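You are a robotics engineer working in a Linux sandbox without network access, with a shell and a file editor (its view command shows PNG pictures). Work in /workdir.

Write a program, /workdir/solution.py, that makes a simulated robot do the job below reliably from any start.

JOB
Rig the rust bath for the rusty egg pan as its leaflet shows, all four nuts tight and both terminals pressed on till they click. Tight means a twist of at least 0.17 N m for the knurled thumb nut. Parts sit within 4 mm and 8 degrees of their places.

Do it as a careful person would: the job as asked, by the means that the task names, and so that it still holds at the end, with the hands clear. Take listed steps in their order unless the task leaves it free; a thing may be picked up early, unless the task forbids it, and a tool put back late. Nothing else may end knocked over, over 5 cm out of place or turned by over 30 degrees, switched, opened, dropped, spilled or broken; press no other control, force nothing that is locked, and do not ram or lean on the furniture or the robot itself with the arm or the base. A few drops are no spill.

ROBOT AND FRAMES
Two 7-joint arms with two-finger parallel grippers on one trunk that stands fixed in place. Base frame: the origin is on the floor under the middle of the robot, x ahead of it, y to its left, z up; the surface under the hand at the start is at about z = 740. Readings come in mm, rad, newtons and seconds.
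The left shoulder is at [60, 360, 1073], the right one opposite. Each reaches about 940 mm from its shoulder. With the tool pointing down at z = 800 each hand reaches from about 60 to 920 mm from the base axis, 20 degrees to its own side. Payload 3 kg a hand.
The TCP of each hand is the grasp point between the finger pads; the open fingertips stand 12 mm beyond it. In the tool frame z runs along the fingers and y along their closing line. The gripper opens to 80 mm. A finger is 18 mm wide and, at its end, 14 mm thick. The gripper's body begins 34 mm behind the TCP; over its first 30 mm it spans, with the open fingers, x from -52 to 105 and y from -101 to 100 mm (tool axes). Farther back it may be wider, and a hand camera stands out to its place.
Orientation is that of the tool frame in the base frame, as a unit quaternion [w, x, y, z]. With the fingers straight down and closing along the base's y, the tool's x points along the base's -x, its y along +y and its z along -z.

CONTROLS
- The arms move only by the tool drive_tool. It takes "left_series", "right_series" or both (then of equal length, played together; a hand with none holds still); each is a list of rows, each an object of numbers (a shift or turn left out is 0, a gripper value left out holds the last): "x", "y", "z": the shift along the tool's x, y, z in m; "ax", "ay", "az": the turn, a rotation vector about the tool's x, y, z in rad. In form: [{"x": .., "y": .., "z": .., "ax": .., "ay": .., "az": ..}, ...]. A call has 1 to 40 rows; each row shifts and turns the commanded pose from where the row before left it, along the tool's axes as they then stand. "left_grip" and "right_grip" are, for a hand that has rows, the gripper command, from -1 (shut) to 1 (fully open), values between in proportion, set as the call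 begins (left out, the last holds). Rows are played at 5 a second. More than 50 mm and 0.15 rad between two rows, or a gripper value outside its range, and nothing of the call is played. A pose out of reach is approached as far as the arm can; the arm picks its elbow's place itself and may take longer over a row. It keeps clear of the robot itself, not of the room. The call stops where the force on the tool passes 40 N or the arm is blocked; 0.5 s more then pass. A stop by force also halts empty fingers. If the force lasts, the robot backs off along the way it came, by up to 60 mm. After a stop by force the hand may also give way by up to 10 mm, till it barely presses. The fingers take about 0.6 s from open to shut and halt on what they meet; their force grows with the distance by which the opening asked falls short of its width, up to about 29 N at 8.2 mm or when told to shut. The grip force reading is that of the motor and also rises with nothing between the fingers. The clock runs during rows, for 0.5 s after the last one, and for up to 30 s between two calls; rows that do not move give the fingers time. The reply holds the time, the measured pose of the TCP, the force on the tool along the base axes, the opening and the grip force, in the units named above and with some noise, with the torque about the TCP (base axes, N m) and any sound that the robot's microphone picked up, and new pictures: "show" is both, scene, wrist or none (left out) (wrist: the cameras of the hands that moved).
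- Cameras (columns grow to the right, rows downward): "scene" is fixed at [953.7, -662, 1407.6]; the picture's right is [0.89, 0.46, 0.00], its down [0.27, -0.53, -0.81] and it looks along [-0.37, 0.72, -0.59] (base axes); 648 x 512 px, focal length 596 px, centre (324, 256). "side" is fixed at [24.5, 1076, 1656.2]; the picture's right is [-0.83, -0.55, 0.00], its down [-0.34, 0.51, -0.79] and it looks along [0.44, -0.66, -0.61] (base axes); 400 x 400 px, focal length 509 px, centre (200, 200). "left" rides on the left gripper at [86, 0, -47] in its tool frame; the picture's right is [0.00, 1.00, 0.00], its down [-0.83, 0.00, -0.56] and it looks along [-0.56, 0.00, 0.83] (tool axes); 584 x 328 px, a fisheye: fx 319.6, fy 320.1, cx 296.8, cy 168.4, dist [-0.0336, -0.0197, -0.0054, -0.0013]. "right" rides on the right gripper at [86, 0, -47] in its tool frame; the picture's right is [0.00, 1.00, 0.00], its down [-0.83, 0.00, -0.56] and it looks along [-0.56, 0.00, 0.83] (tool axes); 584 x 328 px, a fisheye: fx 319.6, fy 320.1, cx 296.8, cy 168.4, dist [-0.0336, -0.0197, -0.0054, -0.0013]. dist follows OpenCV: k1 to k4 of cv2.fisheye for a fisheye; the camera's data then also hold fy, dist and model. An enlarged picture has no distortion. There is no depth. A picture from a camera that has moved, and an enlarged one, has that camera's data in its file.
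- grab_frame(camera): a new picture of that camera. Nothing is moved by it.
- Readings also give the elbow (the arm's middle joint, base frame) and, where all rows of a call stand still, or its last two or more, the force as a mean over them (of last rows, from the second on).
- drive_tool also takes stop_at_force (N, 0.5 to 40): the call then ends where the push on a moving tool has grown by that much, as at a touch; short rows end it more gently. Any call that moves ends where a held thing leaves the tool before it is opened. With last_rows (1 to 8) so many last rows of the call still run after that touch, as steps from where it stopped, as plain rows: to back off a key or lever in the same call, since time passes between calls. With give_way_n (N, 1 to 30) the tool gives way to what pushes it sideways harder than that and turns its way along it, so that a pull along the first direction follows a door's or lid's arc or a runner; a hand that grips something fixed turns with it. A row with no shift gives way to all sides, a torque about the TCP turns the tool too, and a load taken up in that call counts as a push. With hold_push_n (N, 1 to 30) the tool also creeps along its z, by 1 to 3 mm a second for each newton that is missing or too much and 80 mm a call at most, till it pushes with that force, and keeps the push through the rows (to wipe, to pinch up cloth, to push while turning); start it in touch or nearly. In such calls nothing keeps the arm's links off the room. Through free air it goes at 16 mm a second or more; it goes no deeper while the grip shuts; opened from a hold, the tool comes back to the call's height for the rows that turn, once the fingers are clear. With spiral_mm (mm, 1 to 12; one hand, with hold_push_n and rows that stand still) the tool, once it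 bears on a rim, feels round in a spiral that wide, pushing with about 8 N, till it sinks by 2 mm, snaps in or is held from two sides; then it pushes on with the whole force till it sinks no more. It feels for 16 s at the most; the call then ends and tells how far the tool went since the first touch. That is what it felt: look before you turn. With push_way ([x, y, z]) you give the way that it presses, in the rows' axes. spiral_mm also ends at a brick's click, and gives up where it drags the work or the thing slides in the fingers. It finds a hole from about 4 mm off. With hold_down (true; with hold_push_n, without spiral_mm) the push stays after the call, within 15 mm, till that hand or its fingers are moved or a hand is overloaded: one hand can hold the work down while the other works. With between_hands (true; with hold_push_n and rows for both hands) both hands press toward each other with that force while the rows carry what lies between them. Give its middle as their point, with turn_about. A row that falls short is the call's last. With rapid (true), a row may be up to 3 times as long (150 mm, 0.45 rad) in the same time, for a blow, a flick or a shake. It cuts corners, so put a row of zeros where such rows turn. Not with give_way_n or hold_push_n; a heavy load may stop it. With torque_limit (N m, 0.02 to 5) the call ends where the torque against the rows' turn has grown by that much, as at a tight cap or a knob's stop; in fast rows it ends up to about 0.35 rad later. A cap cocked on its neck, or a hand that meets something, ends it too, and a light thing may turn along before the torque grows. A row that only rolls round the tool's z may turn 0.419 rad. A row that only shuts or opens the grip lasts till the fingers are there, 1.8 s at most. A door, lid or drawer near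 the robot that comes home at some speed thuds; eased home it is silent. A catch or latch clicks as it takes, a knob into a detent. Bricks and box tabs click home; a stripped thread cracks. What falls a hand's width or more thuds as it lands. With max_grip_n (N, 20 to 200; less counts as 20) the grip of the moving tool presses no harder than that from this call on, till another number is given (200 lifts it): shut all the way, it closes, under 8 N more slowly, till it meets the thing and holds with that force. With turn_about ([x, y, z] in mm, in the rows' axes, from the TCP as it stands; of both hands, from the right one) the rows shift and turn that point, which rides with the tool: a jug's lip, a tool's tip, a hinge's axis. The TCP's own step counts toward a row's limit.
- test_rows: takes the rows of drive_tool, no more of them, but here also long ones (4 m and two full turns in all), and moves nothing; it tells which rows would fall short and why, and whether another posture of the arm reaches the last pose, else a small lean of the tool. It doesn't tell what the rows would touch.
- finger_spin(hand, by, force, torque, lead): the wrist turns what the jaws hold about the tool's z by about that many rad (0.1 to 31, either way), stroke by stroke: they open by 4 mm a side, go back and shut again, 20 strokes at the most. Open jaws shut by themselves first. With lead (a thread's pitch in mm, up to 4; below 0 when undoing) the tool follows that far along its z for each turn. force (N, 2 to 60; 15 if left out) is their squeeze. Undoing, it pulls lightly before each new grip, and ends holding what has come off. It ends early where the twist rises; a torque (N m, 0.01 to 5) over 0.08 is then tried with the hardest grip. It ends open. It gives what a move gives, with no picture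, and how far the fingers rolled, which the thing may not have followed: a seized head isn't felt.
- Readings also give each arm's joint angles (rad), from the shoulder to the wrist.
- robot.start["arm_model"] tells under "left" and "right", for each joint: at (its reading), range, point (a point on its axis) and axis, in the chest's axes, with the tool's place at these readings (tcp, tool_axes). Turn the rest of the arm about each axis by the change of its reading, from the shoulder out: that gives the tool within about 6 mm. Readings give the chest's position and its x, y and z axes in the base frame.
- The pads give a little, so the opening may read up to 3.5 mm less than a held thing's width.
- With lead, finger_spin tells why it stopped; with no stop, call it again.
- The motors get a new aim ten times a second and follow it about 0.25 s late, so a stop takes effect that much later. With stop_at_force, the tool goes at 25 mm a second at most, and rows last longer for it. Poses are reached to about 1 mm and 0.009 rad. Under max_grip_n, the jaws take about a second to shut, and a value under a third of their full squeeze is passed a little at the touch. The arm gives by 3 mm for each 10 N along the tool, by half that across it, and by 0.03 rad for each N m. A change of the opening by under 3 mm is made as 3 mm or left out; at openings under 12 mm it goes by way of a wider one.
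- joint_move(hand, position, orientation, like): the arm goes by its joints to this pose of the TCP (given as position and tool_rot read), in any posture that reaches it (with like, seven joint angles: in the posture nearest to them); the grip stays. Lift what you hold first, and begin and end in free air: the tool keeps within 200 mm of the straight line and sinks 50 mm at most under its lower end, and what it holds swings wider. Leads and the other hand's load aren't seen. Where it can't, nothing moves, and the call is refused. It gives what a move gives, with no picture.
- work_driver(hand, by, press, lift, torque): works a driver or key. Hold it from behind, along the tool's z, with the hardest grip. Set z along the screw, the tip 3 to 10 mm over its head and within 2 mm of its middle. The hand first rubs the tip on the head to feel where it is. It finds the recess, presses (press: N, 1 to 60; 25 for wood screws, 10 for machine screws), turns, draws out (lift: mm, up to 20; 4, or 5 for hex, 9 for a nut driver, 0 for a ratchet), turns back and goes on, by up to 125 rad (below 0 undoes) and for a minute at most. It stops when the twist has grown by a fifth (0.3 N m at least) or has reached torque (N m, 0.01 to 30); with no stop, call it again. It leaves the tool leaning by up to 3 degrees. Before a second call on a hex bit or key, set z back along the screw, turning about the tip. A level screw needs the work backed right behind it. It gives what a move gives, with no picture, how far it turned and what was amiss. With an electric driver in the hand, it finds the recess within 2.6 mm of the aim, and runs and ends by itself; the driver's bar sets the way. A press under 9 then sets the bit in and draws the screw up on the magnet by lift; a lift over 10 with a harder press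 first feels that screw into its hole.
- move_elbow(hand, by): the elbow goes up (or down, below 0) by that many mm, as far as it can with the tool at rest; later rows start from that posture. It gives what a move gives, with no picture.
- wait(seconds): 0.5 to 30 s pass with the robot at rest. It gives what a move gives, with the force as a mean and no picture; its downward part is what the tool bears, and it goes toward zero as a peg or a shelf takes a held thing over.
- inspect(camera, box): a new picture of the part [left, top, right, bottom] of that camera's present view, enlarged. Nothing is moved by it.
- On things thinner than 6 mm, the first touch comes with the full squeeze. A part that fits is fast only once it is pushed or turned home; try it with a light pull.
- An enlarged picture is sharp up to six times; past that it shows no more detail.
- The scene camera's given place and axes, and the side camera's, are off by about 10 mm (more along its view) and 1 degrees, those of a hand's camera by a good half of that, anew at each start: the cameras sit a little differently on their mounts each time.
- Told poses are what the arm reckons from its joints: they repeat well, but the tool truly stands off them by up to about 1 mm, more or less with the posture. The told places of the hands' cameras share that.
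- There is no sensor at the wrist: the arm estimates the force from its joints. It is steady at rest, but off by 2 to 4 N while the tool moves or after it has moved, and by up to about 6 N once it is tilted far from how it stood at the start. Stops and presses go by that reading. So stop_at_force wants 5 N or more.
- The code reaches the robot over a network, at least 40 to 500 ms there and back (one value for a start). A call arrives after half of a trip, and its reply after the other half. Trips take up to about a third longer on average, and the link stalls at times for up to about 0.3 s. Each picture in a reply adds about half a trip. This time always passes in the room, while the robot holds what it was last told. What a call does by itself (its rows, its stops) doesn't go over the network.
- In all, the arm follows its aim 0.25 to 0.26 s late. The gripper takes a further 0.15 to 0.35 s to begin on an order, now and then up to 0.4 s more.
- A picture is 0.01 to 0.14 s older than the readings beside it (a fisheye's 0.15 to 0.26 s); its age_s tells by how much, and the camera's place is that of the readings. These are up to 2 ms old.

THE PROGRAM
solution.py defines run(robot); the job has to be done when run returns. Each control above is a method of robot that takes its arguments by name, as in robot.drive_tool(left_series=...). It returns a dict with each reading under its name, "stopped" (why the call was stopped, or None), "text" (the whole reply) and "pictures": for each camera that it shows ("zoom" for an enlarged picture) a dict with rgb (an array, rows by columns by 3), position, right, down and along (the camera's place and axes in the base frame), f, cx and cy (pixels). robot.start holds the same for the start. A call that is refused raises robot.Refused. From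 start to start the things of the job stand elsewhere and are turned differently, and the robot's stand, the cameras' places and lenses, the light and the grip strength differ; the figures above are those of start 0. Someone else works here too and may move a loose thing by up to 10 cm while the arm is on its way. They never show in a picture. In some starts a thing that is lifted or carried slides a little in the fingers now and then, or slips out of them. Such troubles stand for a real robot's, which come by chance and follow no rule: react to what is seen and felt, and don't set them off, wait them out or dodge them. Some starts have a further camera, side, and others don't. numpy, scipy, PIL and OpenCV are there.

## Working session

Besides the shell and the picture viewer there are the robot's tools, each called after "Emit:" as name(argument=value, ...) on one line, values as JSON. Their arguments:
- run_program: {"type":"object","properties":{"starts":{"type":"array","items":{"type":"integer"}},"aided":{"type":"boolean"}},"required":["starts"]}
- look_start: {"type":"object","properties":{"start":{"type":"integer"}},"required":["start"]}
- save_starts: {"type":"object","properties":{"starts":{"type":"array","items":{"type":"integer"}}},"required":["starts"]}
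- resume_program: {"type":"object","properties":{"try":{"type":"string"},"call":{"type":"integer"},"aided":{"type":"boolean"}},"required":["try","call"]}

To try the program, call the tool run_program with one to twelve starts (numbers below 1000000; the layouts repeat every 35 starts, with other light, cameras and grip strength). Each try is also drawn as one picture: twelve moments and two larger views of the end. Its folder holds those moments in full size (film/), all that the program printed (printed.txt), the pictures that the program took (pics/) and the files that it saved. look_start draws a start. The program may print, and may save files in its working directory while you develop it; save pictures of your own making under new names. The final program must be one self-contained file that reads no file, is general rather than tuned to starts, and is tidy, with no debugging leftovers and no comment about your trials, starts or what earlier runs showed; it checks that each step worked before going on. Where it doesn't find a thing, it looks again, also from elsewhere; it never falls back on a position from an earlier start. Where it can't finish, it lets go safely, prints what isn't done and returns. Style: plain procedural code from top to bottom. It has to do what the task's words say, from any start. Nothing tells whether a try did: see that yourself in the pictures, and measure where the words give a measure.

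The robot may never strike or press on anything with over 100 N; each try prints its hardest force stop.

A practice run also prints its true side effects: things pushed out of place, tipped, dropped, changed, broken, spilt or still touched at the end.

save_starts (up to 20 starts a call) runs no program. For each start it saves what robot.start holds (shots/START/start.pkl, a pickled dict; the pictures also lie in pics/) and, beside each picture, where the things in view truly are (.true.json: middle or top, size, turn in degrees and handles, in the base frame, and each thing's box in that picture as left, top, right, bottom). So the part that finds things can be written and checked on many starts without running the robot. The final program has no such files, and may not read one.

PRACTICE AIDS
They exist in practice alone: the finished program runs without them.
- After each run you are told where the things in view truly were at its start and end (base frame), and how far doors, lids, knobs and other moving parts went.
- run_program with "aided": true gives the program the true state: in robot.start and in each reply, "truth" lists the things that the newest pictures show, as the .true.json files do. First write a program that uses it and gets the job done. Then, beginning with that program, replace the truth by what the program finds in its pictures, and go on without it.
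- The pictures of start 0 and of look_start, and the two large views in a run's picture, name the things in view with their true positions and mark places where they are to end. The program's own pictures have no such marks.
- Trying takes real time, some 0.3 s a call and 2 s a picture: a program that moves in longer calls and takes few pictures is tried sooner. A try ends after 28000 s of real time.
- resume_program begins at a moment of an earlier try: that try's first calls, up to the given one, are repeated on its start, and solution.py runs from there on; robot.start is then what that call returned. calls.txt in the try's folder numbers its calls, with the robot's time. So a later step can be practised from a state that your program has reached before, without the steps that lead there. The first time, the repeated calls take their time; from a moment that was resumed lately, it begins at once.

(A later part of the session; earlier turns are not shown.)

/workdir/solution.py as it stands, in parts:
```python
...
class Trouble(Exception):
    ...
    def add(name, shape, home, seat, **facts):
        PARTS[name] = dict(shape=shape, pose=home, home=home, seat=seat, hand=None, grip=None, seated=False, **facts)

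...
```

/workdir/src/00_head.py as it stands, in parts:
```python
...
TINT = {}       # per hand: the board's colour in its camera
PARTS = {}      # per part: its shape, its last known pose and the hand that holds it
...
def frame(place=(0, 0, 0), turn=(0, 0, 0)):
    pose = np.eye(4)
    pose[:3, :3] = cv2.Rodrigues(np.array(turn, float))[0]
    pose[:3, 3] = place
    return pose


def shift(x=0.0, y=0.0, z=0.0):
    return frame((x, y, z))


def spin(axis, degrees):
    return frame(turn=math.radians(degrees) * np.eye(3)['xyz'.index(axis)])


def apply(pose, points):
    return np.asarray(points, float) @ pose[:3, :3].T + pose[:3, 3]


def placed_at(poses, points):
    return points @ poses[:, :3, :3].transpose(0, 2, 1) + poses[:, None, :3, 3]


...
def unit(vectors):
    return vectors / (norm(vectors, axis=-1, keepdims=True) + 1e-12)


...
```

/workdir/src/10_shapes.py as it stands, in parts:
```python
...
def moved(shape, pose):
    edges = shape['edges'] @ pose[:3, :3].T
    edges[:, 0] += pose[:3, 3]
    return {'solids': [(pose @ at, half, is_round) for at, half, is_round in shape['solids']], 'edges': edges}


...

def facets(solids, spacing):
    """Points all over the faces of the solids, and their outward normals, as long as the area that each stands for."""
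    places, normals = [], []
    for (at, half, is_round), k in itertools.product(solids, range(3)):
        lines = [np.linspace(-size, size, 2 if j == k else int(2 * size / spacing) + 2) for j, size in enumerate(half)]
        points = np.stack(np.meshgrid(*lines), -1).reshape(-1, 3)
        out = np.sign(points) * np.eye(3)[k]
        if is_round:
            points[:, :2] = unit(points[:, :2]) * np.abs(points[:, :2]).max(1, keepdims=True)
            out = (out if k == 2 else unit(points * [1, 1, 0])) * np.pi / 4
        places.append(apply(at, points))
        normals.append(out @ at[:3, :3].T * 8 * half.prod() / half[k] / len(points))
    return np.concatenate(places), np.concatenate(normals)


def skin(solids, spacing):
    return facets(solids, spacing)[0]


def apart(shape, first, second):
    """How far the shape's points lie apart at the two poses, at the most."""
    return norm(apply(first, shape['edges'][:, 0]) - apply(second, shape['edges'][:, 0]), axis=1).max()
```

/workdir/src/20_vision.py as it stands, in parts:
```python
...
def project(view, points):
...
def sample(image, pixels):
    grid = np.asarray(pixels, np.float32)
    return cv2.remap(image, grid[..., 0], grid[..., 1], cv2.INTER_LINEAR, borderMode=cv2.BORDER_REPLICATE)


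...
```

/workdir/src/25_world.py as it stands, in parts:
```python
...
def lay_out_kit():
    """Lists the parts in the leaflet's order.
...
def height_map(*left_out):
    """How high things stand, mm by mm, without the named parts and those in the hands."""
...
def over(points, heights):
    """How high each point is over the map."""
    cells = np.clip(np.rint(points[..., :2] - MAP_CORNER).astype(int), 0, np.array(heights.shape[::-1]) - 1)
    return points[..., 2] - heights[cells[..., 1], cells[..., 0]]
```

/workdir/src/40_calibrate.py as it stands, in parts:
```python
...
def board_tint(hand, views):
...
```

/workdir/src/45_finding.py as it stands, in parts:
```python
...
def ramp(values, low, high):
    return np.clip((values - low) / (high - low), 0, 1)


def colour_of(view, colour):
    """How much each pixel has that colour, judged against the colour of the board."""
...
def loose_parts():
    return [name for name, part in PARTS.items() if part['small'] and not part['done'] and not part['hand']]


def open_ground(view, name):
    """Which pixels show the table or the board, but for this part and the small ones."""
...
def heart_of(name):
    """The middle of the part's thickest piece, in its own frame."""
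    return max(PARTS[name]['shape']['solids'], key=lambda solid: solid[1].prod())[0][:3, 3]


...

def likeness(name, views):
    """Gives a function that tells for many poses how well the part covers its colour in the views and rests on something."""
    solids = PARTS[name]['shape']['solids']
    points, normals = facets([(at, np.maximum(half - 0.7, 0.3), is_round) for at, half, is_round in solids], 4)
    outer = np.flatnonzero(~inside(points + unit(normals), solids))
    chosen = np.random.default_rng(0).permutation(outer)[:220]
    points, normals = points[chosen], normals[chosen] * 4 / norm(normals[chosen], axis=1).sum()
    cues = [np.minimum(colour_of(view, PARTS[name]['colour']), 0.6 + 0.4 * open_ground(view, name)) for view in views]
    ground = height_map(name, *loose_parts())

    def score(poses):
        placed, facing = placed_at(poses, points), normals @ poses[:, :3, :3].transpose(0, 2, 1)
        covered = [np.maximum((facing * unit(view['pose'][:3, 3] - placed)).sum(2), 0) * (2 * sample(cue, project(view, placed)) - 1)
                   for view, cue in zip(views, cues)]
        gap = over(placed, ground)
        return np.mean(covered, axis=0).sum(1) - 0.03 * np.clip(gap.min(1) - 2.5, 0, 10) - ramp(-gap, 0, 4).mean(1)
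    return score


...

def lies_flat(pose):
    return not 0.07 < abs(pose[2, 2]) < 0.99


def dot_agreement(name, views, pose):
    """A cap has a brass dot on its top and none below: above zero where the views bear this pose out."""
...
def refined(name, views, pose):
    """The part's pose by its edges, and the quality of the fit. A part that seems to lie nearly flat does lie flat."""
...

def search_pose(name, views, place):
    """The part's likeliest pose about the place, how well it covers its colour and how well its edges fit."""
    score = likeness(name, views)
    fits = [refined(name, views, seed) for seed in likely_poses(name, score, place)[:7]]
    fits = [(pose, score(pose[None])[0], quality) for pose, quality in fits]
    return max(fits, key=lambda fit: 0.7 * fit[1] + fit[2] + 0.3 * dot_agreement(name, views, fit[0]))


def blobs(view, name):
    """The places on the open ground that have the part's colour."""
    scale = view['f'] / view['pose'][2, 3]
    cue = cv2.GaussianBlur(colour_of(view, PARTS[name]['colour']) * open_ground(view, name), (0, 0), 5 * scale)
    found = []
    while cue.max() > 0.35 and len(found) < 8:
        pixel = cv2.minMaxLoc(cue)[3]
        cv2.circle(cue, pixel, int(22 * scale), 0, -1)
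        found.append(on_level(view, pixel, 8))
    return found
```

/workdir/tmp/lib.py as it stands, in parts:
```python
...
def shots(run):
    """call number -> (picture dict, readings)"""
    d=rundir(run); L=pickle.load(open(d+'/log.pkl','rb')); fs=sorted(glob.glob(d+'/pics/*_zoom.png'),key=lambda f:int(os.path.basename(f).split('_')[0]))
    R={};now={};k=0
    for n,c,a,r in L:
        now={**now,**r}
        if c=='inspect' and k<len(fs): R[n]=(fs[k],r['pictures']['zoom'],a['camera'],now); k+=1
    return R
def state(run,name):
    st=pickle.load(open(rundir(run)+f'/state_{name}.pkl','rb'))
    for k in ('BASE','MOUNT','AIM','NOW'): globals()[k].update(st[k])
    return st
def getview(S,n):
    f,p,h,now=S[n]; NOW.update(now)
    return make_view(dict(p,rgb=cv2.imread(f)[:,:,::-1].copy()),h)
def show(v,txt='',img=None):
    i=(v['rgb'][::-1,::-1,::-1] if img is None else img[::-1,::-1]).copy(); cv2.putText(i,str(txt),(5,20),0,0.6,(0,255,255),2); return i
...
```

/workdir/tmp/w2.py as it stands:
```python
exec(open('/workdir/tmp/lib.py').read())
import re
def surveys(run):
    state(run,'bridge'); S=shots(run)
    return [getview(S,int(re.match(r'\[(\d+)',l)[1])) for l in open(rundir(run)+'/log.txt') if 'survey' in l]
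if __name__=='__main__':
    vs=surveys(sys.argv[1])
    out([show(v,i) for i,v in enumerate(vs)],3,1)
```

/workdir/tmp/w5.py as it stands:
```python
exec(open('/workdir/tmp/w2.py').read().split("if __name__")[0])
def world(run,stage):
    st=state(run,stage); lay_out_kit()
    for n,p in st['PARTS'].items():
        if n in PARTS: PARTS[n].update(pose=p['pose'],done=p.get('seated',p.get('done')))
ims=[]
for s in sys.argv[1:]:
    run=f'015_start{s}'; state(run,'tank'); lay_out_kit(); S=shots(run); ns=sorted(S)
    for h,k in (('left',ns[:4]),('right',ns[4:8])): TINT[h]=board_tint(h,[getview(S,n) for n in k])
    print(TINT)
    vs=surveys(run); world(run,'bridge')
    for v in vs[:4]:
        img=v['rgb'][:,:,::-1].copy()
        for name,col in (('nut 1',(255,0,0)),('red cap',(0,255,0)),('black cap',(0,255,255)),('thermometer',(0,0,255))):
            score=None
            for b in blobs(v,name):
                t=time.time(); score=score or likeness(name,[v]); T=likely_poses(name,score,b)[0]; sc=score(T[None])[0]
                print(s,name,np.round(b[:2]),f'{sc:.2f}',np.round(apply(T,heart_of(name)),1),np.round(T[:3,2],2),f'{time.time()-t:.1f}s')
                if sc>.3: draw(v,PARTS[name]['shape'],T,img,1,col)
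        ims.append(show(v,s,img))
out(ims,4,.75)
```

View /workdir/tmp/a.png

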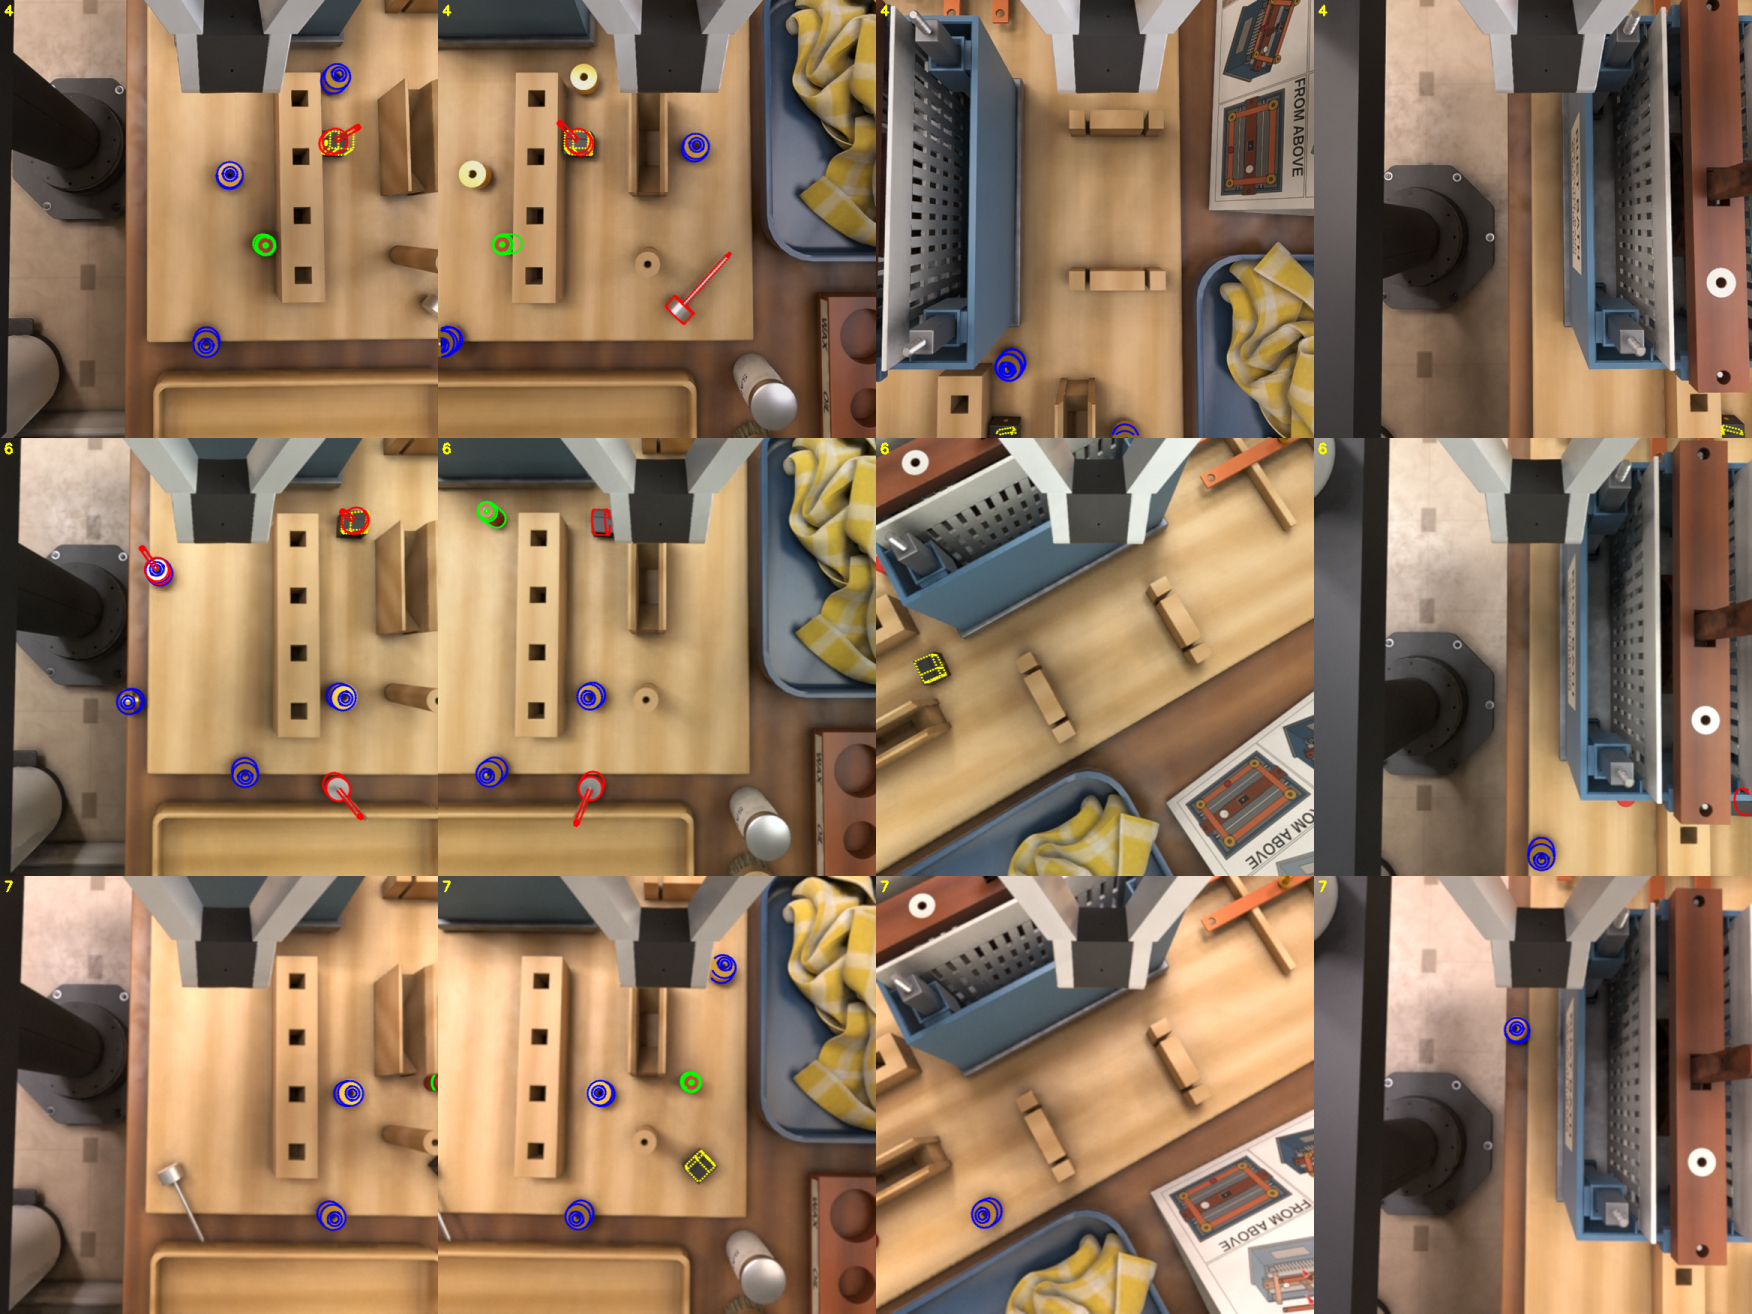

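```bash
cd /workdir && python3 - <<'E'
s=open('src/10_shapes.py').read()
i=s.index('def facets(');j=s.index('def apart(')
s=s[:i]+'''def skin(solids, spacing):
    """Points all over the faces of the solids."""
    found = []
    for (at, half, is_round), k in itertools.product(solids, range(3)):
        lines = [np.linspace(-size, size, 2 if j == k else int(2 * size / spacing) + 2) for j, size in enumerate(half)]
        points = np.stack(np.meshgrid(*lines), -1).reshape(-1, 3)
        if is_round:
            points[:, :2] = unit(points[:, :2]) * np.abs(points[:, :2]).max(1, keepdims=True)
        found.append(apply(at, points))
    return np.concatenate(found)


'''+s[j:]
open('src/10_shapes.py','w').write(s)
s=open('src/45_finding.py').read()
i=s.index('def likeness(');j=s.index('def lies_flat(')
s=s[:i]+'''def cue_for(view, name):
    """Where the view may show the part: by its colour, and in doubt before other things."""
    return np.minimum(colour_of(view, PARTS[name]['colour']), 0.6 + 0.4 * open_ground(view, name))


def overlap(name, views, cues, pose):
    """How well the part's silhouette and its colour cover each other in the views."""
    outlines = [skin([solid], solid[1].max() / 4) for solid in moved(PARTS[name]['shape'], pose)['solids']]
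    shares = []
    for view, cue in zip(views, cues):
        mask = np.zeros(cue.shape, np.uint8)
        for points in outlines:
            cv2.fillConvexPoly(mask, cv2.convexHull(np.rint(project(view, points)).astype(np.int32)), 1)
        halo = int(12 * view['f'] / norm(pose[:3, 3] - view['pose'][:3, 3]))
        near = cv2.dilate(mask, np.ones((halo, halo), np.uint8)) - mask
        shares.append(cue[mask > 0].sum() / (mask.sum() + cue[near > 0].sum() + 1))
    return np.mean(shares)


def resting_poses(name, place, ground):
    """The part on each of its sides and turned every way, with its heart over the place."""
    sides = [spin('x', angle) for angle in np.linspace(0, 180, 9)] + [spin('y', 90)] * (PARTS[name]['turns'] < 4)
    groups = []
    for side in sides:
        side = side @ frame(-heart_of(name))
        lift = place[2] - over(place, ground) - apply(side, skin(PARTS[name]['shape']['solids'], 4))[:, 2].min()
        groups += np.split(np.array([shift(*place[:2], lift) @ spin('z', yaw) @ side for yaw in range(0, 360, 3)]), 6)
    return np.array(groups)


def likely_poses(name, views, cues, place):
    """Distinct poses about the place in which the part rests on something and lies within its colour, the likeliest first."""
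    random = np.random.default_rng(0)
    solids = [(at, np.maximum(half - 0.7, 0.3), is_round) for at, half, is_round in PARTS[name]['shape']['solids']]
    points = random.permutation(skin(solids, 4))[:130]
    ground = height_map(name, *loose_parts())

    def best_of(groups):
        placed = placed_at(groups.reshape(-1, 4, 4), points)
        gap = over(placed, ground)
        filled = np.mean([sample(cue, project(view, placed)).mean(1) for view, cue in zip(views, cues)], axis=0)
        scores = filled - 0.02 * np.clip(gap.min(1) - 2, 0, 10) - 0.5 * ramp(-gap, 0, 4).mean(1)
        return groups[np.arange(len(groups)), scores.reshape(len(groups), -1).argmax(1)]

    poses = best_of(resting_poses(name, place, ground))
    for size in np.geomspace(6, 0.5, 10):
        steps = np.array([frame(step[:3], (0, 0, 0.05 * step[3])) for step in random.normal(size=(20, 4)) * np.linspace(0, size, 20)[:, None]])
        pivots = np.array([frame(apply(pose, heart_of(name))) for pose in poses])
        poses = best_of(pivots[:, None] @ steps @ (inv(pivots) @ poses)[:, None])
    distinct = []
    for pose in sorted(poses, key=lambda pose: -overlap(name, views, cues, pose) - 0.05 * lies_flat(pose)):
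        if all(pose[:3, 2] @ other[:3, 2] < 0.95 for other in distinct):
            distinct.append(pose)
    return distinct


'''+s[j:]
i=s.index('def search_pose(');j=s.index('def blobs(')
s=s[:i]+'''def search_pose(name, views, place):
    """The part's likeliest pose about the place, how well it covers its colour and how well its edges fit."""
    cues = [cue_for(view, name) for view in views]
    fits = [refined(name, views, seed) for seed in likely_poses(name, views, cues, place)[:8]]
    fits = [(pose, overlap(name, views, cues, pose), quality) for pose, quality in fits]
    return max(fits, key=lambda fit: fit[1] + fit[2] + 0.3 * dot_agreement(name, views, fit[0]))


'''+s[j:]
open('src/45_finding.py','w').write(s)
s=open('tmp/w5.py').read()
s=s.replace("score=score or likeness(name,[v]); T=likely_poses(name,score,b)[0]; sc=score(T[None])[0]","cues=[cue_for(v,name)]; T=likely_poses(name,[v],cues,b)[0]; sc=overlap(name,[v],cues,T)")
open('tmp/w5.py','w').write(s)
E
cat > tmp/w6.py <<'E'
exec(open('/workdir/tmp/w5.py').read().split("ims=[]")[0])
ims=[]
for s in sys.argv[1:]:
    run=f'015_start{s}'; state(run,'tank'); lay_out_kit(); S=shots(run); ns=sorted(S)
    for h,k in (('left',ns[:4]),('right',ns[4:8])): TINT[h]=board_tint(h,[getview(S,n) for n in k])
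    vs=surveys(run); world(run,'bridge')
    for v in vs[:2]:
        ims.append(show(v,s))
        og=open_ground(v,'nut 1')
        c=np.dstack([colour_of(v,'grey'),colour_of(v,'brass'),colour_of(v,'red')])*(0.4+.6*og[...,None])
        ims.append(show(v,s,(c*255).astype(np.uint8)))
    if s=='4':
        for p in ((76,-160,16),(-30,-252,16)): print(sample(vs[1]['rgb'],project(vs[1],[[np.add(p,(7,0,0)),np.add(p,(-7,0,0))]])))
out(ims,8,.4)
E
python3 tmp/w6.py 4 6 7 8 9 10 11
```

```text
[[[234 232 193]
  [235 234 205]]]
[[[234 233 193]
  [236 233 164]]]
```

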